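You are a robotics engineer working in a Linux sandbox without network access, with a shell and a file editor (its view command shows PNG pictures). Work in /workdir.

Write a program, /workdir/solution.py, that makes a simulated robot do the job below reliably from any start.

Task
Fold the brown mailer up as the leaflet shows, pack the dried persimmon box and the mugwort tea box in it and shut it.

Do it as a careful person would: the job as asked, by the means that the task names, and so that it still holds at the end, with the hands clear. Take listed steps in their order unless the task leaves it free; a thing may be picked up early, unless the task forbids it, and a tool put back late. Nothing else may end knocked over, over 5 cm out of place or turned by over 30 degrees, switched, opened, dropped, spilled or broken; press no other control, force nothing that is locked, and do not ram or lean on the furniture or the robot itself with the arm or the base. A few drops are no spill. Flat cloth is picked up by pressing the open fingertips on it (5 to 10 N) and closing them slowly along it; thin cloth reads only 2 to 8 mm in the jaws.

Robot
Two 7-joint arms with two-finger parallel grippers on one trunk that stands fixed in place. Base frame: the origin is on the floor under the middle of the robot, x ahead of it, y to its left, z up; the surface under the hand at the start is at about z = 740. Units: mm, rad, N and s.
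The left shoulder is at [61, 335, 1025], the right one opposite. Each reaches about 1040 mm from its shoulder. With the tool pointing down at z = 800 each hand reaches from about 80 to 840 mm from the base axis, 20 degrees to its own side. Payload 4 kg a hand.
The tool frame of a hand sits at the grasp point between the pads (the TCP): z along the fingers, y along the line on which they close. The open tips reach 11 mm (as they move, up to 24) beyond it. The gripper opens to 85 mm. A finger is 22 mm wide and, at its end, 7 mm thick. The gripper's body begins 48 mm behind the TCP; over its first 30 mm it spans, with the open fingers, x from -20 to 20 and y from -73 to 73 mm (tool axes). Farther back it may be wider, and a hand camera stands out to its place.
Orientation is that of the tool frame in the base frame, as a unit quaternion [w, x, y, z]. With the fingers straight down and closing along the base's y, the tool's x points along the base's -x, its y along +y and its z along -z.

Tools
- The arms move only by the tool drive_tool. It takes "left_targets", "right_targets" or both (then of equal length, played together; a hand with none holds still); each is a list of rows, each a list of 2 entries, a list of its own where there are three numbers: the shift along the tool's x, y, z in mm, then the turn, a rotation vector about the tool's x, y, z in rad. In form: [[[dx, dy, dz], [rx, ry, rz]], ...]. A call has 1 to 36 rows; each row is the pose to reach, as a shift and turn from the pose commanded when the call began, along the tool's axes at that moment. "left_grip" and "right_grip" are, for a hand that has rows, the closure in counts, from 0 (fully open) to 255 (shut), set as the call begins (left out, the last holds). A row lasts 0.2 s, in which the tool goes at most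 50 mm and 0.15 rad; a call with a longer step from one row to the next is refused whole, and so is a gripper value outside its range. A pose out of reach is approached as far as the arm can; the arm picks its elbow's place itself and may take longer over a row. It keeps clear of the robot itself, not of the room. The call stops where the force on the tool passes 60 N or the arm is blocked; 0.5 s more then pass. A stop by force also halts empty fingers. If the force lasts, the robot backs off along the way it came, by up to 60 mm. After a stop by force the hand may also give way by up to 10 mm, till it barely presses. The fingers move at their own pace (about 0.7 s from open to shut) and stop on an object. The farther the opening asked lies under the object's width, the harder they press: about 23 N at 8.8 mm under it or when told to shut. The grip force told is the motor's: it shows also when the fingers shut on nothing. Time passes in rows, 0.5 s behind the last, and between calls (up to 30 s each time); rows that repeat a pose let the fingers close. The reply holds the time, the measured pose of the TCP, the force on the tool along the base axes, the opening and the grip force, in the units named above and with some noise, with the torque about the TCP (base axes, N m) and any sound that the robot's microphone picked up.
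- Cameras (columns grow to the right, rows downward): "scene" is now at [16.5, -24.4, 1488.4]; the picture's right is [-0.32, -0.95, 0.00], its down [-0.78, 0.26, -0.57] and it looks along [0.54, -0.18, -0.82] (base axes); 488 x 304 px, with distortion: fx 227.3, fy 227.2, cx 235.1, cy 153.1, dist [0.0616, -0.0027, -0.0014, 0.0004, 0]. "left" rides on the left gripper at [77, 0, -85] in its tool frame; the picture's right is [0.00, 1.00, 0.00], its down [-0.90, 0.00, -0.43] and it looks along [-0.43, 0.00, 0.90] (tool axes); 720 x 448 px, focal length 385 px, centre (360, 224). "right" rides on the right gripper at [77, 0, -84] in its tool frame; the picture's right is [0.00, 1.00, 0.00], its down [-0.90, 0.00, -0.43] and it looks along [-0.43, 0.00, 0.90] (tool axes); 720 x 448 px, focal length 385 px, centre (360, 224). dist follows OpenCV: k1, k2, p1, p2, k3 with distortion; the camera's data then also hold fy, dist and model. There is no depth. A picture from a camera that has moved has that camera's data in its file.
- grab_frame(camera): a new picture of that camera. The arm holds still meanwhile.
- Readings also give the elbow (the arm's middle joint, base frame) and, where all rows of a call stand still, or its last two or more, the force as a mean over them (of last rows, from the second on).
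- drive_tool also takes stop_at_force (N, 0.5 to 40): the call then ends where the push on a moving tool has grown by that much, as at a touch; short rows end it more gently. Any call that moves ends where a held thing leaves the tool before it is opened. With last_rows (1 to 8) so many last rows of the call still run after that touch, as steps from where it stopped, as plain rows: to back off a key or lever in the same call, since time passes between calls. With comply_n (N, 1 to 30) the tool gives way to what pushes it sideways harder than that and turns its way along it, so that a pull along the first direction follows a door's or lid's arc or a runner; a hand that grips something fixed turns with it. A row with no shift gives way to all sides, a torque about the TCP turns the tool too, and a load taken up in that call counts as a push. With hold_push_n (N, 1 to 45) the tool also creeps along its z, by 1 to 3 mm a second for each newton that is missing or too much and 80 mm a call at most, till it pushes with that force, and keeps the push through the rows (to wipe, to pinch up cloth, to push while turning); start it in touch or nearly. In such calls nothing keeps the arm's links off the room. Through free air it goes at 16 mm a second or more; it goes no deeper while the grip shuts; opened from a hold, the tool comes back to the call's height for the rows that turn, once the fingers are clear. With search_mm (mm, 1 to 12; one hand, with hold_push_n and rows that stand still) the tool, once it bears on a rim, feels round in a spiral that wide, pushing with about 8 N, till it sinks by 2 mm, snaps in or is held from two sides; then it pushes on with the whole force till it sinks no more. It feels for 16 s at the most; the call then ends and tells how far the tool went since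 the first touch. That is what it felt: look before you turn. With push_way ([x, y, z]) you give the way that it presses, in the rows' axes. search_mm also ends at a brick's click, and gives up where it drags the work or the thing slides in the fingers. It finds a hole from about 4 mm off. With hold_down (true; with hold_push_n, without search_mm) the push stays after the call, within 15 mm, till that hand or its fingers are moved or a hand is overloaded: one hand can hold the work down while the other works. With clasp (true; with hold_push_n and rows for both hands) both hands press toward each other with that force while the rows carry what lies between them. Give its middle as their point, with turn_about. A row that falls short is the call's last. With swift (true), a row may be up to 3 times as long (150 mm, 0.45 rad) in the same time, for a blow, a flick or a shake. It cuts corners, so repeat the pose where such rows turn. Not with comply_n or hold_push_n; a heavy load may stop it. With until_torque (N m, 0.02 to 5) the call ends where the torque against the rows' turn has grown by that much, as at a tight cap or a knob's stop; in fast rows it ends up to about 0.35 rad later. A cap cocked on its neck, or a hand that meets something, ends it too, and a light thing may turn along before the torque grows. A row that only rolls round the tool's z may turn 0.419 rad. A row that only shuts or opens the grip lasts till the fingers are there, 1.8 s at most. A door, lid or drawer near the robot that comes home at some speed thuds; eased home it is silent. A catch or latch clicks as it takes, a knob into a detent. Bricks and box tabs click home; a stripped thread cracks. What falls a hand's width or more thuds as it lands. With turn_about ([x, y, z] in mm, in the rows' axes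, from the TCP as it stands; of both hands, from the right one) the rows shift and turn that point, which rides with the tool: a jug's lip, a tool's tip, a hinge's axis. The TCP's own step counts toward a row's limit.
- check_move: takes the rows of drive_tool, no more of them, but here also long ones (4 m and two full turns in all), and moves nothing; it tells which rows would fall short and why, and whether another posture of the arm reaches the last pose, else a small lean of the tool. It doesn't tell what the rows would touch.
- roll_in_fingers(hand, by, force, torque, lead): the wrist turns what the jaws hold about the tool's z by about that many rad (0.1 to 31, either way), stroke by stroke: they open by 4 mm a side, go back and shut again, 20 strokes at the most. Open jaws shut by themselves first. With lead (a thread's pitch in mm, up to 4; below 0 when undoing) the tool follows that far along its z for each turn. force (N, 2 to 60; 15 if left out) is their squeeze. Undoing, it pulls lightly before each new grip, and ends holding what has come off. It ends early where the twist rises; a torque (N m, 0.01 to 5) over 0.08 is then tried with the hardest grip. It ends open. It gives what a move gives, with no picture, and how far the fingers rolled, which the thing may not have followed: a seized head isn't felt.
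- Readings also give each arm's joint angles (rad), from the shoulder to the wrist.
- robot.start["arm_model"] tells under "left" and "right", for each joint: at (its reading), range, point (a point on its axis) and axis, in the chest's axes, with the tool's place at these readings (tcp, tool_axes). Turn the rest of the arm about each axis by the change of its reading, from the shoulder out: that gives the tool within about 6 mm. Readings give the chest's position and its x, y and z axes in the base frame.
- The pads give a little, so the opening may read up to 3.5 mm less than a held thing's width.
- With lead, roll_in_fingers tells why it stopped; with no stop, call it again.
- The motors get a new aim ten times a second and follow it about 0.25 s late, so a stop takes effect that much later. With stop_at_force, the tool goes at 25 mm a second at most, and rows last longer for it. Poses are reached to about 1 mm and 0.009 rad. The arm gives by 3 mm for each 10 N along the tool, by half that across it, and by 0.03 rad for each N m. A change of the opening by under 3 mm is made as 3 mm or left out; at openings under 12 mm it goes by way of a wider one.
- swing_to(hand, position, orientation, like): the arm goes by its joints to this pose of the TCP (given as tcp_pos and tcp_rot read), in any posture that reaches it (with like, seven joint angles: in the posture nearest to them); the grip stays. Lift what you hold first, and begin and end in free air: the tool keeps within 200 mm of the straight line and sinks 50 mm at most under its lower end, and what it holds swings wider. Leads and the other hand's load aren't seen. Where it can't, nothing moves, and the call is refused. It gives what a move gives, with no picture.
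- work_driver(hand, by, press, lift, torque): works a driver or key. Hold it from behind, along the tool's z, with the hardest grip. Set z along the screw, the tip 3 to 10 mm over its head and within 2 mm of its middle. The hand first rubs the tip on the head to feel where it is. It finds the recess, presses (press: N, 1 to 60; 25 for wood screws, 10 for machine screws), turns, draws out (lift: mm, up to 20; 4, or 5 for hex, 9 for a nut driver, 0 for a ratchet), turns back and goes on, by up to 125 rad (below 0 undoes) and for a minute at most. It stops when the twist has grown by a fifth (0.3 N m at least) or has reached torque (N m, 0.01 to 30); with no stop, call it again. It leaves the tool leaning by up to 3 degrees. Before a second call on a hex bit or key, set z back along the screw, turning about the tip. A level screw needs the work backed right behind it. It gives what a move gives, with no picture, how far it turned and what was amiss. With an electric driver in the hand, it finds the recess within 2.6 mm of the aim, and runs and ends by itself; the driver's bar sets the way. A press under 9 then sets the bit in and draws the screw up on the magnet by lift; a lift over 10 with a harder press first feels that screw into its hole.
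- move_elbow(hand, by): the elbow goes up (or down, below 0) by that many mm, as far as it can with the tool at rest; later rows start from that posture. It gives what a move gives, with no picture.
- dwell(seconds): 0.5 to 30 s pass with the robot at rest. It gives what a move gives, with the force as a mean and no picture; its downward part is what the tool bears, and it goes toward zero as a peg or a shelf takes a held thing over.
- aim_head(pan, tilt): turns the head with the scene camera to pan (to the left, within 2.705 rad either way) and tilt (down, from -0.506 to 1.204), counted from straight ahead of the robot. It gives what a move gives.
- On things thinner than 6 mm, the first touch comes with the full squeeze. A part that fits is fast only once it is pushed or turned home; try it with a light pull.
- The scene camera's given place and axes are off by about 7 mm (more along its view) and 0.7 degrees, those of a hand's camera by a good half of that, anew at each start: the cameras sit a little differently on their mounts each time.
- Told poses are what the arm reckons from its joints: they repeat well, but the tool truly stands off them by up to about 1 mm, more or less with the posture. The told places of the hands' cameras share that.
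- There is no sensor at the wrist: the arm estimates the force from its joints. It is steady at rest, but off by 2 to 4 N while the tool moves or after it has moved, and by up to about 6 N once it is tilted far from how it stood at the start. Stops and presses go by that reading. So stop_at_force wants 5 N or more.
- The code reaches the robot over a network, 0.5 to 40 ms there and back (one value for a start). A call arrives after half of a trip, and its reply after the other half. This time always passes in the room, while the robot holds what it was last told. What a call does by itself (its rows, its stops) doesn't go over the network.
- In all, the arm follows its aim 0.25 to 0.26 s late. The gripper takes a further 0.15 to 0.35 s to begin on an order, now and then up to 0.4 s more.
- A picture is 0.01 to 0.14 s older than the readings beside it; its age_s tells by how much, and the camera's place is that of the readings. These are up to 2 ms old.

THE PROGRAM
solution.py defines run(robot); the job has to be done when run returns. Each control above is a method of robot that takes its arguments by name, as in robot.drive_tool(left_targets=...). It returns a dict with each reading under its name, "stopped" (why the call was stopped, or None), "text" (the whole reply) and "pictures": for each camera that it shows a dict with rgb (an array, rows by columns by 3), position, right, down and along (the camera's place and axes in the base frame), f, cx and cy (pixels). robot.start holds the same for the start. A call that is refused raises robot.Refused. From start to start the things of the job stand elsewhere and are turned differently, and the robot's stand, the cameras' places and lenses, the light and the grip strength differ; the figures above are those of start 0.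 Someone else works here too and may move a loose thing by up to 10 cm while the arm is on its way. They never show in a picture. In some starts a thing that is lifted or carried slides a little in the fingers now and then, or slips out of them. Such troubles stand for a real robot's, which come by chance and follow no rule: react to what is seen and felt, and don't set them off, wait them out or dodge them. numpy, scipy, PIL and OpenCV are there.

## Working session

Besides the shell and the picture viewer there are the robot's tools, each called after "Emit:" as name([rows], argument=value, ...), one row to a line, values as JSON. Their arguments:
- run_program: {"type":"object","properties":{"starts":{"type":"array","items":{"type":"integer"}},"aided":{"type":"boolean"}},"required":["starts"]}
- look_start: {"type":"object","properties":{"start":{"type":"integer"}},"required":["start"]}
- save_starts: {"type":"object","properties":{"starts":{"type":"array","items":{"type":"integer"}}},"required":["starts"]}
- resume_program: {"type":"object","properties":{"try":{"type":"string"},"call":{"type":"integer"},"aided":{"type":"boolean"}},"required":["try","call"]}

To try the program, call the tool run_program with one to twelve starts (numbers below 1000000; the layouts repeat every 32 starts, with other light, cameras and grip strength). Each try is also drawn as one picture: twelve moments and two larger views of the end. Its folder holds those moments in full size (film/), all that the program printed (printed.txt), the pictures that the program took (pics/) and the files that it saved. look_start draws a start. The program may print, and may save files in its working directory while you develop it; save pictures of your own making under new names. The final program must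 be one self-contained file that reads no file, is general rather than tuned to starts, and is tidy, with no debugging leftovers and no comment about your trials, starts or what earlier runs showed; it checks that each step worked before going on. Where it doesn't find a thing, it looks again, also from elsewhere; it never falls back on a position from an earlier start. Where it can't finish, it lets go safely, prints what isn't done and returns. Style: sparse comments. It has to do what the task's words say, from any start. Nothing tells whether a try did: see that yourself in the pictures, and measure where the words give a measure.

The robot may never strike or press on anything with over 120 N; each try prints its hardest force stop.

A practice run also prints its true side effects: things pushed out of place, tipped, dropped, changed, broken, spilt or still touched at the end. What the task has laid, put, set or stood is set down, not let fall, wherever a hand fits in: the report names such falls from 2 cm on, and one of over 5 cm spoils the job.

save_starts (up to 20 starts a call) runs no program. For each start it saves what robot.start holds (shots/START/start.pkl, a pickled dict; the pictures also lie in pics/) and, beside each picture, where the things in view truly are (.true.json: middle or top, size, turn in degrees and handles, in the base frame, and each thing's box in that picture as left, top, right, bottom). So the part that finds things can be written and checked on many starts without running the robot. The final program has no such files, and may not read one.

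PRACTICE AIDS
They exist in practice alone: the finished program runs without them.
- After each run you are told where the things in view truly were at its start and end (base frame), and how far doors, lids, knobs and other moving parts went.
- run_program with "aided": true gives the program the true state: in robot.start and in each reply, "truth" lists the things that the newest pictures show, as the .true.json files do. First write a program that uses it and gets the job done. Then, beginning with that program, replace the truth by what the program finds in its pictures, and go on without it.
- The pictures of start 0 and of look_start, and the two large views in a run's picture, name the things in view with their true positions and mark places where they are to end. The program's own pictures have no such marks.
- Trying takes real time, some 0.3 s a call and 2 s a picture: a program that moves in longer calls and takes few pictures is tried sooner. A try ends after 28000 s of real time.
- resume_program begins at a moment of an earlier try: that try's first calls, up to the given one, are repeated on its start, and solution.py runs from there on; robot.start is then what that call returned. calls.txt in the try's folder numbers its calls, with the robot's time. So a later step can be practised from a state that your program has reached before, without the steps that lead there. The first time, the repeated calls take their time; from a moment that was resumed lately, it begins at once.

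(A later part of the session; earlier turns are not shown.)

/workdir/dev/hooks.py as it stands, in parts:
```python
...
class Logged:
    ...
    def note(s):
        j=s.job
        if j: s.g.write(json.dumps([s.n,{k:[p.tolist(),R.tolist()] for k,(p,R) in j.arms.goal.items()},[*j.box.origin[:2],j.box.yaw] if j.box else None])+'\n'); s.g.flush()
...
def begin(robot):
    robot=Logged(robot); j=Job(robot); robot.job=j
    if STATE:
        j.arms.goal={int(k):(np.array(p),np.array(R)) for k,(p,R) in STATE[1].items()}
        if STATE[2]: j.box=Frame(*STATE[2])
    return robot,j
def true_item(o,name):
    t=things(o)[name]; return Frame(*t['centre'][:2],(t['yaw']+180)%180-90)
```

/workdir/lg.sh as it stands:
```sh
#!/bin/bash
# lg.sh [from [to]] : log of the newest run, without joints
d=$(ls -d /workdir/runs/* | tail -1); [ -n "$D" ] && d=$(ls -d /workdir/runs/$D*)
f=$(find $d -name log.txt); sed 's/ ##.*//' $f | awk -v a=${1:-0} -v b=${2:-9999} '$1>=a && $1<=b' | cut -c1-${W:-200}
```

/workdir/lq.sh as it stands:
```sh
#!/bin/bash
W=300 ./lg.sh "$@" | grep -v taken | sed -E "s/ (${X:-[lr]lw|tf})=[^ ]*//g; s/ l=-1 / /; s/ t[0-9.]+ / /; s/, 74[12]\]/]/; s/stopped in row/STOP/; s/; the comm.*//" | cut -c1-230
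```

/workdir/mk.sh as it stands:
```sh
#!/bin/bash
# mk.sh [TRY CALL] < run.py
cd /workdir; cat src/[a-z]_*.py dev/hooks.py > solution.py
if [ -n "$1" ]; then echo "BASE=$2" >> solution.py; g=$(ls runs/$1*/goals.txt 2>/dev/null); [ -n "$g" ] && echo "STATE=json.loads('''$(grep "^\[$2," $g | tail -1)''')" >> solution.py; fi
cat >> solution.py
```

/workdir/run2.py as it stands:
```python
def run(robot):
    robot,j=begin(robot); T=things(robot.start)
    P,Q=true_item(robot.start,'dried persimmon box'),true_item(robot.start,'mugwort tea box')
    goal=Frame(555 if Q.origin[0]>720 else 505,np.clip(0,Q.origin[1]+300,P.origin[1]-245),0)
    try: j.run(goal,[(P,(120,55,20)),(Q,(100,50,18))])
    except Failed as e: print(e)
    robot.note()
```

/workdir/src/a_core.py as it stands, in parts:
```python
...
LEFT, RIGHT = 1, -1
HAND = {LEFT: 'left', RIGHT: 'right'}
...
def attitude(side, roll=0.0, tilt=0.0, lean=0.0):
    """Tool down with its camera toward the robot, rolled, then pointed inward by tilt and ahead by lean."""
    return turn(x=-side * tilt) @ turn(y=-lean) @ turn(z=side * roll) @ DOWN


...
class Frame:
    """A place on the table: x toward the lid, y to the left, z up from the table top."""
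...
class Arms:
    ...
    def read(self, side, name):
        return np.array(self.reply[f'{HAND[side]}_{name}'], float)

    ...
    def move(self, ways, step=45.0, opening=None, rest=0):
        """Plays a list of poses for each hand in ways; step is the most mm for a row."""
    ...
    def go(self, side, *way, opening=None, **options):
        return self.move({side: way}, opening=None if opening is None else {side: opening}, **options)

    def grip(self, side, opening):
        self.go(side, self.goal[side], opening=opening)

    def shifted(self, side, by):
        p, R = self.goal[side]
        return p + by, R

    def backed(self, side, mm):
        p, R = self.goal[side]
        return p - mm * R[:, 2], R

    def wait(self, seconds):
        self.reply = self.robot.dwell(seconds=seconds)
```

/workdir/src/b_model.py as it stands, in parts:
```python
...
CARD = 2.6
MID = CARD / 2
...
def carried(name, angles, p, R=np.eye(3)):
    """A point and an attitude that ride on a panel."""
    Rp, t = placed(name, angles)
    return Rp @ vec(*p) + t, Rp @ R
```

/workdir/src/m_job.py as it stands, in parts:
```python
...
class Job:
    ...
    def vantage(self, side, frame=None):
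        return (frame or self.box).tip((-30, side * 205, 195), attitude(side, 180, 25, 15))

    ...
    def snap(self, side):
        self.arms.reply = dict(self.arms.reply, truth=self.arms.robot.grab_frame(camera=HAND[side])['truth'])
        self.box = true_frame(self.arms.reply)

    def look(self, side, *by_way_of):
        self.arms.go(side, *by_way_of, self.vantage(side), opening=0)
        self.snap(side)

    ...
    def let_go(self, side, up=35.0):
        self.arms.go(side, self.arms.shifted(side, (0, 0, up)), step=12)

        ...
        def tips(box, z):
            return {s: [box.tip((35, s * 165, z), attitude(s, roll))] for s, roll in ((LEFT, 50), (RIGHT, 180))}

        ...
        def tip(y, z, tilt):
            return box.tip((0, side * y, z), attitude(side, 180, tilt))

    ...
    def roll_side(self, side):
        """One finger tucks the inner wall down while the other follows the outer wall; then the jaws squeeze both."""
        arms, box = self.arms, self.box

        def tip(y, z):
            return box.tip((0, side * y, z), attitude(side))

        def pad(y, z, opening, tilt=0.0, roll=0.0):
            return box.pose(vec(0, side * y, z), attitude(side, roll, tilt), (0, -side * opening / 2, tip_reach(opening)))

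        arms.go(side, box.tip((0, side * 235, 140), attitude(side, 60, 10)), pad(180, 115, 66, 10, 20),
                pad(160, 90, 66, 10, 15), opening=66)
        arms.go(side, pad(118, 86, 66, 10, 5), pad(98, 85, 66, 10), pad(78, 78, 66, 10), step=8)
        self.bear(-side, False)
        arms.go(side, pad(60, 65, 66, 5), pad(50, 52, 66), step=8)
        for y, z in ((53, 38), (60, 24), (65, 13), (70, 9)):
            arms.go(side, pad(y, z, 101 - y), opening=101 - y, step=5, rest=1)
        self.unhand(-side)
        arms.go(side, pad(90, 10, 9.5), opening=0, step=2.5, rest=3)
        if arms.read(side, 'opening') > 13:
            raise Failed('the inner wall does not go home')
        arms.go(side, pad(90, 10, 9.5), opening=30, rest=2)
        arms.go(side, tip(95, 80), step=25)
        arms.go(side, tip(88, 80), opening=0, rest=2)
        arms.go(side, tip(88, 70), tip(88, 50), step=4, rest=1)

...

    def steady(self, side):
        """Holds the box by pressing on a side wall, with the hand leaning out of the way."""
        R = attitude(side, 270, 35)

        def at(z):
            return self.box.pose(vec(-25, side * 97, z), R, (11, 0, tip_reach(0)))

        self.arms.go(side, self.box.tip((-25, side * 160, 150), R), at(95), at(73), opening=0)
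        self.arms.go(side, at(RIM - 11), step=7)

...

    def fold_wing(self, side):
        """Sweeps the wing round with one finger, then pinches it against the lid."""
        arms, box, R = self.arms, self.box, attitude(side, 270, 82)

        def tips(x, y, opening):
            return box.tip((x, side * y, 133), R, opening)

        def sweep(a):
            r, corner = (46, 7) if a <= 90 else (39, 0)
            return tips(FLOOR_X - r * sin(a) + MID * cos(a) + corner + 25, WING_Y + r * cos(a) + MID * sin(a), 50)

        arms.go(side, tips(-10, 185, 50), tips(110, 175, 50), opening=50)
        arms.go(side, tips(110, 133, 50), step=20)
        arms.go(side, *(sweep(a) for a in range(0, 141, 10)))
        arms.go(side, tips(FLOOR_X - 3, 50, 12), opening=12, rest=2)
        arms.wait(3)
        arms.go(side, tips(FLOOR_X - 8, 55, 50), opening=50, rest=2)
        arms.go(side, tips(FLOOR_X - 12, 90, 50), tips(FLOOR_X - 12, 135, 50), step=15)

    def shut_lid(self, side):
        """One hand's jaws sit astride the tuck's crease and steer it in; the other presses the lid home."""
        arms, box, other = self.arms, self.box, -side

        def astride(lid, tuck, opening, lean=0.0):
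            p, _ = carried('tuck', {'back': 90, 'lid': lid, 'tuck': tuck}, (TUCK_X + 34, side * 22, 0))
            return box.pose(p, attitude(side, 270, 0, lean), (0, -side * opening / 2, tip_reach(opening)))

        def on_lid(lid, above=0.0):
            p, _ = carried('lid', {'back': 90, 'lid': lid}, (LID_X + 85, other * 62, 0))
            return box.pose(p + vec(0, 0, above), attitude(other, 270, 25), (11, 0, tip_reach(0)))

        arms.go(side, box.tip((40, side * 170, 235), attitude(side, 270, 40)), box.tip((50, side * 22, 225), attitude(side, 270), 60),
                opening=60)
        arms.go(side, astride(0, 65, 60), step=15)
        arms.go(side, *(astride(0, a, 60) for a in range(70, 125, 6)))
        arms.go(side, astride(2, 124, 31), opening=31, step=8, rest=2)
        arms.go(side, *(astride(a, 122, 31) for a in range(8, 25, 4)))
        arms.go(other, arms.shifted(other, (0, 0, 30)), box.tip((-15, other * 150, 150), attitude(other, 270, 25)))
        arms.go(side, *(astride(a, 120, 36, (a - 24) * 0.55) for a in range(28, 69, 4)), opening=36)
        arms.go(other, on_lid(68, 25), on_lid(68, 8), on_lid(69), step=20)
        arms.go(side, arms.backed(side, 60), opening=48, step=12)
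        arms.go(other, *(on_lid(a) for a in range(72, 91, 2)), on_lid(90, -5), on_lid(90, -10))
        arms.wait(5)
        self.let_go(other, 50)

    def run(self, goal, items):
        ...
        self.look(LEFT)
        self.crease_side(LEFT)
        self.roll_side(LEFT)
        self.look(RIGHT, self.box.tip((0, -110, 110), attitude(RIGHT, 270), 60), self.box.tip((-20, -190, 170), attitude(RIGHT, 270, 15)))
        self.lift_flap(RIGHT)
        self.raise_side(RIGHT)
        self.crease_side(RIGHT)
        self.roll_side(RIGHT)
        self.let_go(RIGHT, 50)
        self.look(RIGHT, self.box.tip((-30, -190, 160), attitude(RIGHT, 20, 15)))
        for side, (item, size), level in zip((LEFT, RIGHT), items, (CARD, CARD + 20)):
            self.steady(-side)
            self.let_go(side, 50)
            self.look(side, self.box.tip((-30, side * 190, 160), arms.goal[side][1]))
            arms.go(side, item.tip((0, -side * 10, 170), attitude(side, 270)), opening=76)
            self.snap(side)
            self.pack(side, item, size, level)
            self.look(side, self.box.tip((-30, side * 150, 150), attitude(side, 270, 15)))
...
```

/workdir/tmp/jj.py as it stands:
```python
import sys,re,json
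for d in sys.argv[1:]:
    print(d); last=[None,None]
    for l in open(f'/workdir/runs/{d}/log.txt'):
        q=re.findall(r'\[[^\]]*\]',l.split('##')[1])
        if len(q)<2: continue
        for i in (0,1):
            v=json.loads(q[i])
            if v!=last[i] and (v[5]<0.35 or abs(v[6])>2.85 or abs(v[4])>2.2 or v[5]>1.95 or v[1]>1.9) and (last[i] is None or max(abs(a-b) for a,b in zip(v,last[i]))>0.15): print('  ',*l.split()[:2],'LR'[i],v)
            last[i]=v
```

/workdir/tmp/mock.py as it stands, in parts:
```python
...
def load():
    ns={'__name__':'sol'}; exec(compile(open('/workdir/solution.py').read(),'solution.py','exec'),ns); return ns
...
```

```bash
cd /workdir && X='[lr][bf]e|[lr]ow|[lr]wt|[lr]iw|[fb]w'; export X; D=049_start12 ./lq.sh 160 250 | cut -c1-175
```

```text
160 roll_side:469 R[0.1 -82.6 12.8] F[0 1 0] o37/0 M[518, 2] 2 0 
161 roll_side:469 R[-0.2 -85.2 9.0] F[1 2 -1] o31/0 M[518, 2] 2 0 
162 let_go:277 L[-0.4 82.4 85.5] F[0 0 -2] o0/29 M[517, 1] 3 0 
163 roll_side:471 R[0.2 -95.0 10.8] F[0 -1 6] o9/36 l=-8 M[518, 3] 3 0 
164 roll_side:474 R[0.0 -95.0 12.6] F[0 0 0] o30/0 l=-8 M[517, 2] 3 0 
165 roll_side:475 R[-0.1 -95.6 80.9] F[0 0 -1] o30/0 rlw=2 M[517, 2] 3 0 
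166 roll_side:476 R[-0.5 -88.8 79.6] F[0 -1 -1] o0/29 rlw=2 M[517, 2] 3 0 
167 roll_side:477 R[0.3 -86.0 58.3] F[-2 0 13] o0/29 rlw=2 M[517, -1] 3 0 heard: click, click
168 let_go:277 R[0.4 -88.5 100.7] F[0 -1 -1] o0/29 rlw=2 M[517, -2] 3 0 
169 look:257 R[-30.2 -205.7 194.8] F[0 0 -4] o0/29 l=-8 rlw=2 M[517, -2] 3 0 
171 steady:493 R[-25.9 -88.0 79.1] F[1 -1 -2] o0/29 rlw=2 M[517, -2] 3 0 
172 steady:494 R[-24.9 -87.7 71.2] F[-2 -3 17] o0/27 rlw=2 M[517, -2] 3 0 
173 let_go:277 L[-0.1 86.2 134.6] F[1 -1 -1] o0/29 l=-8 rlw=2 M[517, -2] 3 0 
174 look:257 L[-30.5 206.1 194.3] F[2 -1 1] o0/29 l=-8 rlw=2 M[517, -2] 3 0 
176 run:601 L[174.1 263.3 178.8] F[0 1 0] o76/0 l=-8 rlw=2 M[517, -2] 3 0 
178 pack:500 L[175.1 273.8 45.8] F[0 0 1] o76/0 l=-8 rlw=2 M[517, -2] 3 0 
179 pack:501 L[174.7 274.3 10.6] F[0 1 1] o76/0 l=-8 rlw=2 M[517, -2] 3 0 
180 pack:502 L[174.9 273.8 5.2] F[0 1 3] o55/37 l=-8 rlw=2 M[517, -2] 3 0 
181 pack:503 L[174.7 273.4 22.9] F[0 0 -2] o55/37 l=-8 rlw=2 M[517, -2] 3 0 
182 pack:504 L[2.4 0.4 26.9] F[-2 2 2] o55/36 l=-10 M[517, -2] 3 0 
183 pack:506 L[3.3 -0.8 10.6] F[-3 0 6] o55/37 M[519, -2] 2 0 
184 pack:507 L[2.4 -0.5 10.6] F[-1 0 0] o58/0 M[519, -2] 2 0 
185 pack:508 L[-15.3 0.9 100.5] F[1 -1 -1] o59/0 l=-8 rlw=2 M[520, -1] 2 0 
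186 look:257 L[-30.6 205.4 195.3] F[1 -1 -1] o0/30 l=-8 rlw=2 M[520, -1] 2 0 
188 steady:493 L[-25.0 88.1 78.6] F[1 0 0] o0/30 rlw=2 M[520, -1] 2 0 
189 steady:494 L[-25.4 86.7 71.2] F[-2 3 22] o0/27 rlw=2 M[520, -1] 2 0 
190 let_go:277 R[-26.8 -89.8 111.0] F[0 -1 -2] o0/29 rlw=2 M[520, -1] 2 0 
191 look:257 R[-30.5 -205.5 195.3] F[1 0 -3] o0/29 l=-8 rlw=2 M[520, -1] 2 0 
193 run:601 R[150.5 -367.3 179.8] F[-1 0 -1] o76/0 l=-8 M[520, -1] 2 0 
195 pack:500 R[149.5 -378.3 46.1] F[0 0 0] o76/0 l=-8 M[520, -1] 2 0 
196 pack:501 R[152.0 -377.4 16.1] F[0 0 4] o76/2 l=-8 M[520, -1] 2 0 
197 pack:502 R[151.7 -377.3 10.4] F[-2 0 10] o18/30 l=-8 M[521, -1] 1 0 
198 pack:503 R[150.0 -377.1 20.0] F[0 0 -1] o0/30 l=-8 M[521, -1] 1 0 
199 pack:504 R[2.4 0.1 44.6] F[0 0 -2] o0/30 l=-8 M[521, -1] 1 0 
200 pack:506 R[3.1 -0.5 22.3] F[0 -1 -2] o0/29 l=-8 M[521, -1] 1 0 
201 pack:507 R[2.9 -0.5 26.5] F[-1 0 -1] o54/0 l=-10 M[521, -1] 1 0 
202 pack:508 R[-15.3 -0.3 101.2] F[1 -1 -2] o54/0 l=-9 M[521, -1] 1 0 
203 look:257 R[-31.3 -204.7 195.1] F[0 -1 -3] o0/30 l=-9 rlw=2 M[521, -2] 1 0 
205 fold_tuck:517 R[58.2 -127.3 212.6] F[2 -2 -3] o44/0 l=-9 rlw=2 M[521, -2] 1 0 
206 fold_tuck:518 R[60.2 -63.2 213.5] F[2 -7 -1] o45/2 l=-5 rlw=2 M[530, 1, 746] 6 3 
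207 fold_tuck:519 R[60.4 -60.2 213.1] F[2 -7 -3] o0/30 l=4 rlw=2 M[531, 1, 748] 7 4 
208 fold_tuck:520 R[35.5 -58.1 155.1] F[1 -1 -4] o0/30 tf=1 M[531, 0] 7 0 
209 fold_tuck:521 L[-23.7 87.8 70.2] F[0 2 20] o0/27 R[35.5 -57.8 156.0] F[1 -1 -4] o0/29 tf=1 M[532, 0] 7 0 
210 fold_tuck:522 R[25.3 -57.0 184.8] F[1 -1 -5] o0/30 rlw=2 tf=1 M[532, 0] 7 0 
211 fold_tuck:523 R[26.4 -57.7 185.1] F[0 -1 -6] o30/0 rlw=2 tf=1 M[532, 0] 7 0 
212 fold_tuck:524 R[26.3 -165.9 185.2] F[2 -1 -4] o30/0 rlw=2 tf=1 M[532, 0] 7 0 
213 fold_wing:537 R[108.8 -174.7 132.9] F[1 -2 -4] o50/0 rlw=2 M[532, 0] 7 0 
214 fold_wing:538 R[109.2 -133.7 133.4] F[1 -3 -3] o50/1 rlw=2 M[532, 0] 7 0 
215 fold_wing:539 R[58.0 -60.3 133.4] F[0 -5 -2] o50/0 l=2 rlw=16 M[536, 3] 10 0 
216 fold_wing:540 R[61.9 -58.7 134.7] F[9 -11 -1] o14/6 l=8 rlw=6 M[531, 3, 743] 8 1 
217 fold_wing:541 L[-25.4 92.6 68.3] F[-3 8 19] o0/27 R[61.6 -58.6 134.8] F[8 -11 -1] o13/4 l=8 rlw=6 M[531, 3, 743] 8 1 
218 fold_wing:542 R[51.6 -57.7 132.7] F[5 -5 -4] o51/1 l=5 rlw=28 M[534, 3] 9 1 
219 fold_wing:543 R[46.3 -135.9 133.2] F[3 1 -4] o50/0 rlw=10 M[531, -1] 7 0 
220 look:257 R[-30.3 -205.3 194.9] F[2 0 -3] o0/27 l=2 rlw=10 tf=1 M[531, -1] 7 0 
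222 steady:493 R[-25.8 -87.8 79.2] F[1 -1 -3] o0/27 rlw=10 M[531, -1] 7 0 
223 steady:494 R[-25.8 -86.9 71.3] F[-4 -3 16] o0/27 rlw=10 M[531, -1] 7 0 
224 let_go:277 L[-27.6 91.5 111.3] F[1 1 -2] o0/30 rlw=10 M[531, -1] 7 0 
225 look:257 L[-30.6 205.4 194.8] F[1 -1 -1] o0/30 l=2 rlw=10 tf=1 M[531, -1] 7 0 
227 fold_wing:537 L[109.2 175.7 133.1] F[2 -2 -3] o50/0 l=2 rlw=10 M[531, -1] 7 0 
228 fold_wing:538 L[109.3 134.2 133.1] F[2 0 -2] o50/0 l=2 rlw=10 M[531, -1] 7 0 
229 fold_wing:539 L[57.2 59.3 133.6] F[1 2 -1] o50/1 llw=136 rlw=10 tf=1 M[531, -1] 7 1 
230 fold_wing:540 L[55.8 50.6 133.1] F[2 1 1] o12/2 llw=165 rlw=10 M[531, -1] 7 0 
231 fold_wing:541 L[55.7 50.7 132.9] F[2 1 0] o12/2 R[-24.4 -87.2 70.8] F[-2 -2 17] o0/27 llw=165 rlw=10 M[531, -1] 7 0 
232 fold_wing:542 L[50.3 55.3 132.7] F[2 0 -1] o50/0 llw=134 rlw=10 M[531, -1] 7 0 
233 fold_wing:543 L[46.7 135.7 133.5] F[2 -2 -2] o50/0 llw=96 rlw=10 M[531, -1] 7 0 
234 look:257 L[-30.1 205.0 194.9] F[2 -1 0] o0/28 llw=96 rlw=10 M[531, -1] 7 0 
236 shut_lid:557 L[50.5 22.4 224.9] F[0 0 1] o60/0 llw=96 rlw=10 M[532, -1] 7 0 
237 shut_lid:559 L[58.7 21.7 194.1] F[-1 1 0] o60/0 llw=96 rlw=10 M[532, -1] 7 0 
238 shut_lid:560 L[60.7 21.6 167.8] F[-2 0 9] o60/0 llw=96 l=-2 rlw=10 M[532, -1] 7 0 
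239 shut_lid:561 L[42.6 22.1 163.0] F[1 1 5] o31/0 llw=96 l=4 rlw=10 M[532, -1] 7 0 
240 shut_lid:562 L[11.2 21.6 156.3] F[0 5 21] o31/1 llw=96 l=17 rlw=-10 tf=-11 M[532, -1] 7 0 
241 shut_lid:563 R[-15.2 -150.3 149.9] F[1 -1 -2] o0/28 llw=96 l=18 rlw=2 tf=-11 M[532, -1] 7 0 
242 shut_lid:564 L[-25.6 20.7 83.9] F[1 -2 5] o38/5 llw=96 l=72 rlw=-16 tf=-30 M[554, 1] 7 0 
243 shut_lid:565 R[-20.1 -51.8 101.4] F[0 0 -1] o0/28 llw=96 l=73 rlw=-16 tf=-32 M[554, 1] 7 0 
244 shut_lid:566 L[-53.4 22.1 137.1] F[1 -1 -2] o48/1 llw=96 l=72 rlw=-16 tf=-18 M[553, 1] 6 0 
245 shut_lid:567 R[-26.1 -52.6 70.3] F[-5 -3 17] o0/27 l=89 rlw=-28 tf=-13 M[553, 0] 5 0 
246 shut_lid:568 L[-53.3 22.3 137.5] F[1 -1 -1] o48/0 R[-25.6 -52.7 70.3] F[-4 -3 16] o0/27 l=89 rlw=-28 tf=-13 M[553, 0] 5 0 
247 let_go:277 R[-26.4 -52.7 110.8] F[-1 0 -2] o0/27 llw=96 l=72 rlw=-16 tf=-11 M[554, 0] 5 0 
248 run:614 L[-30.8 206.0 197.7] F[2 -2 0] o48/0 R[-30.8 -204.8 194.6] F[2 0 -4] o0/27 llw=95 rlw=-4 tf=-10 M[553, 4] 2 0 
```

```bash
cd /workdir && cat > tmp/mv.py <<'EOF'
import sys,glob,pickle
for d in sys.argv[1:]:
    last={}
    out=[]
    for f in sorted(glob.glob(f'/workdir/runs/{d}/v*.pkl')):
        t=pickle.load(open(f,'rb'))['truth']; t=t.get('things',t) if isinstance(t,dict) else t
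        for x in t:
            if x['name'] in('dried persimmon box','mugwort tea box','brown mailer'):
                c=(*x['centre'][:2],x['yaw']); n=x['name'][:3]
                if n in last and max(abs(a-b) for a,b in zip(c,last[n][0]))>8: out.append(f"{n} {last[n][1]}-{f[-7:-4]} {last[n][0]}->{c}".replace('.0',''))
                last[n]=(c,f[-7:-4])
    print(d,*out,sep='\n   ')
EOF
python3 tmp/mv.py 049_start5 049_start3 049_start25 049_start12; D=049_start5 ./lq.sh 200 222 | cut -c1-200; python3 tmp/jj.py 049_start5 049_start3 049_start25 049_start12 | cut -c1-100 | head -40
```

```text
049_start5
   bro 008-014 (561, 10, -129)->(517, 5, -92)
   bro 014-020 (517, 5, -92)->(507, 0, -90)
   bro 171-182 (517, -3, -88)->(523, 12, -92)
   dri 171-182 (649, 379, -88)->(617, 339, -90)
   bro 182-187 (523, 12, -92)->(522, -9, -92)
   bro 189-199 (522, -9, -92)->(532, -10, -92)
   mug 189-199 (677, -316, -91)->(535, -9, -92)
   bro 199-216 (532, -10, -92)->(511, -14, -112)
   mug 199-216 (535, -9, -92)->(519, -14, -109)
049_start3
   bro 008-014 (618, -201, -72)->(560, -65, -91)
   bro 014-020 (560, -65, -91)->(557, -50, -90)
   dri 171-181 (730, 195, -90)->(570, -54, -86)
   mug 188-198 (730, -475, -90)->(573, -53, -87)
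   bro 198-215 (569, -54, -87)->(584, -46, -78)
   dri 198-215 (571, -54, -86)->(586, -46, -77)
   mug 198-215 (573, -53, -87)->(587, -44, -78)
   bro 229-243 (586, -46, -78)->(612, -51, -93)
   dri 229-243 (588, -46, -78)->(616, -53, -94)
   mug 229-243 (589, -44, -78)->(617, -51, -94)
049_start25
   bro 008-014 (602, 36, -115)->(538, 44, -97)
   bro 014-020 (538, 44, -97)->(515, 41, -91)
   bro 020-026 (515, 41, -91)->(506, 39, -90)
   dri 177-187 (680, 395, -90)->(642, 282, -79)
   mug 194-204 (677, -261, -94)->(521, 34, -88)
   bro 204-221 (518, 34, -87)->(527, 37, -82)
   mug 204-221 (521, 34, -88)->(530, 37, -83)
   bro 235-249 (528, 37, -82)->(548, 40, -85)
   mug 235-249 (531, 38, -83)->(548, 40, -87)
049_start12
   bro 008-014 (559, -45, -124)->(532, 0, -95)
   bro 014-020 (532, 0, -95)->(514, 1, -91)
   dri 177-187 (678, 280, -89)->(522, -3, -88)
   mug 194-204 (679, -375, -91)->(705, -338, -91)
   bro 204-221 (521, -2, -89)->(531, -1, -83)
   dri 204-221 (522, -3, -88)->(532, -2, -83)
   bro 235-249 (531, -1, -83)->(553, 4, -88)
   dri 235-249 (533, -2, -83)->(555, 3, -89)
200 fold_tuck:517 R[59.0 -127.4 211.9] F[-4 -4 -4] o44/0 bw=89 fw=89 lbe=90 lfe=90 liw=87 low=90 lwt=93 rwt=93 M[532, -10] -2 0 
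201 fold_tuck:518 R[58.4 -58.7 211.2] F[-4 -5 -3] o44/0 bw=89 fw=89 lbe=90 lfe=90 liw=87 low=90 lwt=93 rwt=93 M[532, -10] -2 0 
202 fold_tuck:519 R[59.1 -56.2 211.7] F[-4 -5 -4] o3/21 bw=89 fw=89 lbe=90 lfe=90 liw=87 low=90 lwt=93 l=1 rwt=93 M[532, -10] -2 0 
203 fold_tuck:520 R[36.1 -56.6 154.9] F[-2 -3 -3] o3/21 lbe=90 lfe=90 liw=87 low=90 lwt=93 l=17 riw=87 row=90 rwt=93 M[576, -12, 744] -2 3 
204 fold_tuck:521 L[-36.1 110.3 59.9] F[0 0 0] o0/18 R[35.9 -56.6 155.0] F[-2 -3 -4] o3/22 lbe=90 lfe=90 liw=87 low=90 lwt=93 l=17 riw=87 row=90 rwt=93 M[576, -12, 744] -2 3 
205 fold_tuck:522 R[26.0 -56.4 184.5] F[-2 -4 -5] o3/21 fw=89 lbe=90 lfe=90 liw=87 low=90 lwt=93 l=8 riw=87 rwt=93 M[550, -11] -2 0 
206 fold_tuck:523 R[26.0 -57.0 184.5] F[-2 -4 -5] o30/0 fw=90 lbe=90 lfe=90 liw=87 low=90 lwt=93 l=6 riw=87 rwt=93 M[550, -10] -2 0 
207 fold_tuck:524 R[26.5 -165.4 183.9] F[-3 -4 -4] o30/0 bw=91 fw=90 lbe=90 lfe=90 liw=87 low=90 lwt=93 l=6 row=90 rwt=93 M[550, -10] -2 0 
208 fold_wing:537 R[109.5 -173.7 132.0] F[-2 -3 -4] o50/0 fw=90 lbe=90 lfe=90 liw=87 low=90 lwt=93 l=6 rbe=90 row=90 rwt=93 M[550, -10] -2 0 
209 fold_wing:538 R[109.7 -132.3 131.7] F[-1 -3 -3] o50/0 fw=90 lbe=90 lfe=90 liw=87 low=90 lwt=93 rbe=90 riw=87 row=90 rwt=93 M[550, -10] -2 0 
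210 fold_wing:539 R[58.0 -57.2 131.8] F[-3 -4 -4] o50/0 bw=91 fw=90 lbe=90 lfe=90 liw=87 low=90 lwt=92 l=9 rwt=93 M[516, -13] -20 0 
211 fold_wing:540 R[56.0 -49.6 132.5] F[-2 -3 -3] o12/0 bw=91 fw=90 lbe=90 lfe=90 liw=87 low=90 lwt=92 l=8 rwt=93 M[515, -13] -20 0 
212 fold_wing:541 L[-35.0 110.3 61.8] F[1 1 4] o0/19 R[56.1 -49.7 132.5] F[-2 -3 -3] o12/0 bw=91 fw=90 lbe=90 lfe=90 liw=87 low=90 lwt=92 l=8 rwt=93 M[515, -13] -20 0 
213 fold_wing:542 R[50.4 -54.8 131.9] F[-1 -1 -4] o50/0 bw=91 fw=90 lbe=90 lfe=90 liw=87 low=90 lwt=92 l=9 rwt=93 M[511, -14] -23 0 
214 fold_wing:543 R[47.4 -135.2 132.3] F[-3 -3 -4] o50/0 fw=90 lbe=90 lfe=90 liw=87 low=90 lwt=92 l=9 rbe=90 row=90 rwt=93 M[511, -14] -23 0 
215 look:257 R[-30.0 -204.1 194.6] F[1 -2 -2] o0/21 bw=91 fw=90 lbe=90 lfe=90 liw=87 low=90 lwt=92 l=9 rwt=93 M[511, -14] -22 0 
217 steady:493 R[-25.5 -88.0 78.2] F[0 -4 0] o0/22 lbe=90 lfe=90 liw=87 low=90 lwt=92 rbe=90 rfe=90 riw=87 row=90 rwt=93 M[511, -15] -22 0 
218 steady:494 R[-25.4 -87.2 71.6] F[-3 -4 23] o0/16 lbe=90 lfe=90 liw=87 low=90 lwt=92 rbe=90 rfe=90 riw=87 row=90 rwt=93 M[511, -15] -22 0 
219 let_go:277 L[-53.7 103.6 111.0] F[2 -1 -2] o0/19 fw=90 lfe=90 liw=87 low=90 lwt=92 rbe=90 rfe=90 riw=87 row=90 rwt=93 M[511, -14] -22 0 
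220 look:257 L[-30.7 204.6 195.0] F[1 0 -2] o0/19 bw=90 fw=90 lwt=92 l=8 rbe=90 rfe=90 riw=87 row=90 rwt=93 M[511, -14] -22 0 
222 fold_wing:537 L[86.5 177.3 132.9] F[1 -1 0] o51/0 bw=90 fw=90 lwt=92 l=8 rbe=90 rfe=90 riw=87 row=90 rwt=93 M[511, -14] -22 0 left hand out of reach, approached as far as the arm can: row 19 (row 
049_start5
   75 fold_ears:380 L [-0.604, 1.264, -0.944, 2.014, -0.394, 0.192, 0.482]
   222 fold_wing:537 L [-0.134, 1.705, -0.538, 0.051, -0.778, 2.023, -1.295]
049_start3
   75 fold_ears:380 L [-0.445, 1.267, -0.925, 1.831, -0.405, 0.246, 0.403]
049_start25
   81 fold_ears:380 L [-0.682, 1.234, -0.906, 2.009, -0.386, 0.288, 0.527]
049_start12
   81 fold_ears:380 L [-0.604, 1.262, -0.942, 2.002, -0.361, 0.211, 0.454]
```

```bash
cd /workdir && X='[lr][bf]e|[lr]ow|[lr]wt|[lr]iw|l'; export X; D=049_start5 ./lq.sh 174 199 | cut -c1-175; D=049_start3 ./lq.sh 175 186 | cut -c1-175;  D=049_start3 ./lq.sh 192 197 | cut -c1-175
```

```text
174 pack:502 L[143.8 377.4 5.6] F[1 0 3] o55/25 bw=89 fw=89 rlw=2 M[517, -3] 2 0 
175 pack:503 L[144.3 377.9 23.3] F[2 -1 -2] o55/25 bw=89 fw=89 rlw=2 M[517, -3] 2 0 
176 pack:504 L[67.5 283.8 19.4] F[2 0 -1] o0/21 bw=89 fw=89 rlw=2 M[517, -3] 2 0 STOP 5 (left hand): the held thing left the tool
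177 pack:504 L[1.8 0.7 22.7] F[0 0 -1] o0/21 R[-22.7 -88.9 70.3] F[-1 -5 19] o0/16 bw=88 fw=89 rlw=2 M[517, -3] 2 0 
178 pack:506 L[3.1 -0.1 4.4] F[0 -1 2] o0/21 bw=88 fw=89 rlw=3 M[517, -3] 2 0 
179 pack:507 L[2.9 0.7 8.4] F[2 0 -2] o58/0 bw=85 fw=86 rlw=3 M[519, -2, 743] 1 1 
180 pack:508 L[-15.6 0.7 100.5] F[2 1 -1] o60/0 bw=89 fw=89 rlw=3 M[523, 12, 765] -2 14 
181 look:257 L[-31.0 205.1 195.2] F[1 -1 -2] o0/19 bw=89 fw=89 rlw=3 M[523, 12, 766] -2 14 
183 steady:493 L[-23.6 93.2 79.3] F[1 10 3] o0/16 rlw=3 M[525, 8, 756] -3 8 
184 steady:494 L[-24.2 93.9 60.0] F[1 8 2] o0/17 rlw=3 M[524, 2, 746] -2 3 
185 let_go:277 R[-25.1 -105.5 110.5] F[0 -2 -3] o0/18 rlw=3 M[522, -9] -2 0 
186 look:257 R[-29.9 -204.3 194.5] F[2 -1 0] o0/18 bw=89 fw=89 rlw=3 M[522, -9] -2 0 
188 run:601 R[165.9 -290.5 178.5] F[0 2 0] o76/0 bw=89 fw=89 rlw=3 M[522, -9] -2 0 
190 pack:500 R[166.0 -300.1 45.5] F[0 0 2] o76/0 bw=89 fw=89 M[522, -9] -2 0 
191 pack:501 R[166.1 -300.3 10.2] F[1 0 0] o76/0 bw=89 fw=89 M[522, -9] -2 0 
192 pack:502 R[166.2 -300.3 3.8] F[1 0 1] o49/25 bw=89 fw=89 M[522, -9] -2 0 
193 pack:503 R[165.7 -300.2 21.6] F[0 0 1] o49/25 bw=89 fw=89 M[522, -9] -2 0 
194 pack:504 R[3.2 0.7 47.0] F[0 1 1] o49/26 bw=89 fw=89 M[524, -9, 745] -2 3 
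195 pack:506 R[2.7 0.3 24.1] F[-1 -1 0] o49/26 bw=89 fw=89 M[524, -9, 746] -2 4 
196 pack:507 R[2.9 0.2 25.3] F[0 -1 0] o54/0 bw=89 fw=89 M[532, -9] -2 0 
197 pack:508 R[-15.1 0.5 100.2] F[1 0 1] o54/0 bw=89 fw=89 M[532, -10] -2 0 
198 look:257 R[-30.3 -204.4 194.1] F[1 -1 -1] o0/20 bw=89 fw=89 rlw=3 M[532, -10] -2 0 
175 pack:503 L[184.3 235.6 23.5] F[1 -2 -3] o55/40 bw=89 fw=89 llw=-1 rlw=1 M[565, -54] 4 0 
176 pack:504 L[3.0 -0.0 27.8] F[-2 -1 -1] o55/40 bw=89 fw=89 rlw=2 M[566, -54] 4 0 
177 pack:506 L[3.7 -0.2 10.6] F[-2 -1 2] o55/40 bw=87 fw=89 rlw=2 M[567, -54] 4 0 
178 pack:507 L[3.0 -0.5 10.1] F[0 -1 -2] o58/0 bw=86 fw=87 M[567, -54] 4 0 
179 pack:508 L[-14.9 0.2 101.3] F[0 -1 -1] o59/0 bw=89 fw=89 rlw=2 M[568, -54] 3 0 
180 look:257 L[-30.7 204.9 195.6] F[0 -1 -2] o0/32 bw=89 fw=89 llw=-1 rlw=2 M[568, -53] 3 0 
182 steady:493 L[-25.2 87.7 79.9] F[1 1 -2] o0/32 llw=-1 rlw=2 M[568, -53] 3 0 
183 steady:494 L[-25.1 86.3 71.4] F[-3 1 15] o0/29 llw=-1 rlw=2 M[568, -53] 3 0 
184 let_go:277 R[-26.9 -89.8 110.8] F[-1 0 -2] o0/31 llw=-1 rlw=2 M[568, -53] 3 0 
185 look:257 R[-29.9 -205.5 195.1] F[-1 -3 1] o0/32 bw=89 fw=89 llw=-1 rlw=2 M[568, -53] 3 0 
192 pack:503 R[137.5 -430.6 22.4] F[-1 -3 -1] o49/38 bw=89 fw=89 llw=-1 M[569, -54] 3 0 
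193 pack:504 R[3.0 -0.4 46.9] F[-1 0 0] o49/39 bw=89 fw=89 llw=-1 M[569, -54] 3 0 
194 pack:506 R[3.3 -0.2 28.4] F[-3 -1 6] o49/39 bw=89 fw=89 M[569, -54] 3 0 
195 pack:507 R[3.7 -0.4 29.5] F[-2 0 -1] o54/0 bw=89 fw=89 M[569, -54] 3 0 
196 pack:508 R[-15.5 -0.9 100.4] F[1 -2 -1] o54/0 bw=89 fw=89 llw=-1 M[569, -54] 3 0 
197 look:257 R[-29.6 -205.9 194.8] F[-1 -1 0] o0/32 bw=89 fw=89 llw=-1 rlw=2 M[569, -54] 3 0 
```

```bash
cd /workdir && python3 - <<'EOF'
s=open('src/m_job.py').read()
def rep(a,b):
    global s
    assert s.count(a)==1,(a,s.count(a))
    s=s.replace(a,b)
rep("""        arms.go(side, tip(88, 80), opening=0, rest=2)
        arms.go(side, tip(88, 70), tip(88, 50), step=4, rest=1)""","""        arms.go(side, tip(91, 80), opening=0, rest=2)
        arms.go(side, tip(91, 70), tip(91, 50), step=4, rest=1)""")
a=s.index('    def steady'); b=s.index('    def fold_wing')
s=s[:a]+'''    def astride_wall(self, side, up=0.0):
        return self.box.tip((-26 - up / 3, side * 94.8, 52 + up), attitude(side, lean=42), 9)

    def steady(self, side):
        """Holds the box by a side wall, with the hand leaning out of the way."""
        arms = self.arms
        arms.go(side, self.box.tip((-45, side * 135, 140), attitude(side, 20, 5, 20)), self.astride_wall(side, 40), opening=32)
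        arms.go(side, self.astride_wall(side), step=12)
        arms.grip(side, 0)

    def release(self, side):
        arms = self.arms
        arms.grip(side, 32)
        arms.go(side, self.astride_wall(side, 40), self.box.tip((-45, side * 135, 140), attitude(side, 20, 5, 20)), step=25)

    def pack(self, side, item, size, level):
        arms, box = self.arms, self.box
        width, height = size[1:]
        R, z = attitude(side, 270), max(5.0, 12.5 - level)

        def at(x, y, h):
            return box.tip((x, side * y, z + h), R, width)

        arms.go(side, item.tip((0, 0, 40), R, width), opening=76)
        arms.go(side, item.tip((0, 0, z), R, width), step=10)
        arms.grip(side, 0)
        arms.go(side, item.tip((0, 0, z + 15), R, width), step=10)
        arms.go(side, at(20, 225, 15), at(-8, 195, 20), at(-8, 178, 76), at(-8, 10, 76), at(2, 10, 60),
                at(2, 10, level + 15), step=30)
        arms.go(side, at(2, 10, level - 1), step=5)
        arms.go(side, arms.goal[side], opening=width + 4, rest=2)
        arms.go(side, at(2, 10, 60), at(-10, 25, 95), step=20)

    def fold_tuck(self, side):
        arms, box = self.arms, self.box

        def pinch(fold, y=57.0, lid=0.0):
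            angles = {'back': 90, 'lid': lid, 'tuck': fold}
            return box.tip(*carried('tuck', angles, (270, side * y, MID), attitude(side, 0, 90)), CARD)

        arms.go(side, box.tip((0, side * 150, 190), attitude(side, 270, 40)), pinch(5, 135, -5), opening=76)
        arms.go(side, pinch(5, lid=-5), step=20)
        arms.go(side, pinch(0), opening=0, step=4, rest=2)
        arms.go(side, *(pinch(a) for a in range(8, 137, 8)))
        arms.wait(6)
        arms.go(side, *(pinch(a) for a in range(128, 79, -8)))
        arms.grip(side, 30)
        arms.go(side, pinch(80, 165), step=25)

'''+s[b:]
rep("""tips(110, 175, 50), opening=50)
        arms.go(side, tips(110, 133, 50), step=20)""","""tips(118, 175, 50), opening=50)
        arms.go(side, tips(118, 133, 50), step=20)""")
rep("""        arms.go(other, arms.shifted(other, (0, 0, 30)), box.tip((-15, other * 150, 150), attitude(other, 270, 25)))
""","""        arms.grip(other, 32)
        arms.go(other, arms.backed(other, 45), box.tip((-75, other * 190, 140), attitude(other, 20, 5, 20)))
        arms.go(other, box.tip((-15, other * 200, 150), attitude(other, 270, 25)), opening=0)
""")
a=s.index("        self.let_go(RIGHT, 50)\n        self.look(RIGHT, self.box.tip((-30, -190, 160)")
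s=s[:a]+'''        self.finish(items)

    def finish(self, items):
        arms = self.arms
        self.let_go(RIGHT, 50)
        self.look(RIGHT, self.box.tip((-30, -190, 160), attitude(RIGHT, 20, 15)))
        self.steady(RIGHT)
        self.look(LEFT, arms.shifted(LEFT, (0, 0, 30)), self.box.tip((-30, 190, 160), attitude(LEFT, 20, 15)))
        for side, (name, item, size), level in zip((LEFT, RIGHT), items, (CARD, CARD + 20)):
            arms.go(side, item.tip((0, -side * 10, 170), attitude(side, 270)), opening=76)
            self.snap(side)
            self.pack(side, true_item(arms.reply, name), size, level)
            self.look(side, self.box.tip((-30, side * 150, 150), attitude(side, 270, 15)))
            if side == LEFT:
                self.steady(LEFT)
                self.release(RIGHT)
                self.look(RIGHT)
        self.fold_tuck(RIGHT)
        self.fold_wing(RIGHT)
        self.look(RIGHT, self.box.tip((-10, -190, 150), attitude(RIGHT, 270, 60)))
        self.steady(RIGHT)
        self.release(LEFT)
        self.look(LEFT)
        self.fold_wing(LEFT)
        self.look(LEFT, self.box.tip((-10, 190, 150), attitude(LEFT, 270, 60)))
        self.shut_lid(LEFT)
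        arms.move({side: [self.vantage(side)] for side in HAND})
        self.snap(LEFT), self.snap(RIGHT)
'''
open('src/m_job.py','w').write(s)
s=open('run2.py').read()
s=s.replace("[(P,(120,55,20)),(Q,(100,50,18))]","[('dried persimmon box',P,(120,55,20)),('mugwort tea box',Q,(100,50,18))]")
open('run2.py','w').write(s)
EOF
cat > run3.py <<'EOF'
def run(robot):
    robot,self=begin(robot); arms=self.arms
    try: self.finish([('dried persimmon box',Frame(678,280,1),(120,55,20)),('mugwort tea box',Frame(679,-375,-1),(100,50,18))])
    except Failed as e: print(e)
    robot.note()
EOF
./mk.sh < run2.py; python3 tmp/mock.py 5 2>&1 | tail; ./mk.sh 049_start12 167 < run3.py
```

```text
swing right [-0.22  0.54 -0.77  1.42  0.06  1.15  1.9 ] 0.0
swing left [-0.49  0.4  -0.58  1.89 -0.34  0.65  0.16] 0.0
calls 244 time 486
```

Emit:
resume_program(try="049_start12", call=167, aided=true)

```text
start 12: the program ran to its end; ended at 366 s after 5 calls; force stops 1, the hardest at 73 N; side effects: parcel right side is still touched; parcel front is still touched; parcel right roll is still touched; picture: runs/050_start12/film.png
truly, at the start (base frame, mm): brown mailer middle [559.0, -45.0, 741.0], turned -124.0 degrees; dried persimmon box middle [678.0, 280.0, 750.0], turned -89.0 degrees; brown mailer inside top [563.0, -47.0, 743.0], turned -124.0 degrees; mugwort tea box middle [679.0, -375.0, 749.0], turned -91.0 degrees; brown mailer left front ear middle [552.0, 105.0, 741.0], turned to -0.0 degrees (shut 90.0, open 0.0); brown mailer left outer wall middle [631.0, 63.0, 741.0], turned to -0.0 degrees (shut 90.0, open 0.0); brown mailer left wall top middle [651.0, 92.0, 741.0], turned to 0.0 degrees (shut 90.0, open 0.0); brown mailer front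 wall middle [484.0, 5.0, 741.0], turned to 0.0 degrees (shut 90.0, open 0.0); brown mailer left inner wall middle [670.0, 121.0, 741.0], turned to 0.0 degrees (shut 90.0, open 0.0); brown mailer right wall top middle [468.0, -182.0, 741.0], turned to -0.0 degrees (shut 90.0, open 0.0); brown mailer right inner wall middle [449.0, -211.0, 741.0], turned to 0.0 degrees (shut 90.0, open 0.0); brown mailer right outer wall middle [487.0, -153.0, 741.0], turned to -0.0 degrees (shut 90.0, open 0.0); brown mailer right back ear middle [567.0, -195.0, 741.0], turned to 0.0 degrees (shut 90.0, open 0.0); brown mailer right front ear middle [418.0, -97.0, 741.0], turned to -0.0 degrees (shut 90.0, open 0.0); brown mailer left back ear middle [701.0, 6.0, 741.0], turned to 0.0 degrees (shut 90.0, open 0.0); brown mailer right lid wing middle [648.0, -237.0, 741.0], turned to 0.0 degrees (shut 90.0, open 0.0)
truly, at the end (base frame, mm): brown mailer middle [505.0, 2.0, 745.0], turned -82.0 degrees; dried persimmon box middle [678.0, 280.0, 750.0], turned -89.0 degrees; brown mailer inside top [509.0, 2.0, 746.0], turned -82.0 degrees; mugwort tea box middle [679.0, -375.0, 749.0], turned -91.0 degrees; brown mailer right front ear middle [486.0, -98.0, 772.0], turned to 89.5 degrees (shut 90.0, open 0.0); brown mailer right wall top middle [518.0, -94.0, 804.0], turned to 94.8 degrees (shut 90.0, open 0.0); brown mailer right inner wall middle [517.0, -90.0, 773.0], turned to 85.2 degrees (shut 90.0, open 0.0); brown mailer right outer wall middle [518.0, -97.0, 773.0], turned to 89.6 degrees (shut 90.0, open 0.0); brown mailer left wall top middle [492.0, 94.0, 810.0], turned to 93.1 degrees (shut 90.0, open 0.0); brown mailer left lid wing middle [559.0, 117.0, 868.0], turned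 to -0.3 degrees (shut 90.0, open 0.0); brown mailer left inner wall middle [492.0, 91.0, 779.0], turned to 86.3 degrees (shut 90.0, open 0.0); brown mailer left back ear middle [524.0, 100.0, 778.0], turned to 89.5 degrees (shut 90.0, open 0.0); brown mailer left outer wall middle [491.0, 98.0, 779.0], turned to 89.6 degrees (shut 90.0, open 0.0); brown mailer right back ear middle [551.0, -89.0, 772.0], turned to 89.5 degrees (shut 90.0, open 0.0); brown mailer left front ear middle [459.0, 91.0, 778.0], turned to 89.5 degrees (shut 90.0, open 0.0); brown mailer front wall middle [446.0, -7.0, 776.0], turned to 90.1 degrees (shut 90.0, open 0.0)
truly, parts that move: brown mailer left front ear turns from 90 (shut) to 0 (open) degrees: -0 at the start, -0 to 154.7 on the way, 89.5 at the end; brown mailer left outer wall turns from 90 (shut) to 0 (open) degrees: -0 at the start, -0.1 to 90.4 on the way, 89.6 at the end; brown mailer left wall top turns from 90 (shut) to 0 (open) degrees: 0 at the start, 0 to 99 on the way, 93.1 at the end; brown mailer front wall turns from 90 (shut) to 0 (open) degrees: 0 at the start, 0 to 131.6 on the way, 90.1 at the end; brown mailer left inner wall turns from 90 (shut) to 0 (open) degrees: 0 at the start, 0 to 110.7 on the way, 86.3 at the end; brown mailer right wall top turns from 90 (shut) to 0 (open) degrees: -0 at the start, -0.1 to 99.1 on the way, 94.8 at the end; brown mailer right inner wall turns from 90 (shut) to 0 (open) degrees: 0 at the start, 0 to 109.4 on the way, 85.2 at the end; brown mailer right outer wall turns from 90 (shut) to 0 (open) degrees: -0 at the start, -0.1 to 90.4 on the way, 89.6 at the end
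a move was stopped (stopped in row 4 (right hand): the force on the tool passed its limit at 73 N (the readings are from after the stop); the commanded pose is now the measured one)
```

```bash
cd /workdir; X='[lr][bf]e|[lr]ow|[lr]wt|[lr]iw' ./lq.sh | cut -c1-165; python3 tmp/jj.py $(ls runs | tail -1)
```

```text
168 let_go:277 R[0.3 -88.3 100.8] F[0 -1 -1] o0/29 rlw=2 M[517, -2] 3 0 
169 look:257 R[-30.5 -205.6 144.9] F[0 0 -4] o0/29 bw=89 fw=89 l=-8 rlw=2 M[517, -2] 3 0 
171 steady:492 R[-38.9 -93.6 49.9] F[3 0 7] o38/3 fw=89 M[521, -8, 756] -1 12 
172 steady:493 R[-26.1 -90.3 40.2] F[0 0 2] o38/13 fw=90 M[505, 2, 745] 8 2 stops so far: 1, the hardest at 73 N / STOP 4 (right hand): the force on the tool passed 
050_start12
   171 steady:492 R [1.606, 1.068, 1.183, 2.382, 0.724, -0.553, 1.422]
```

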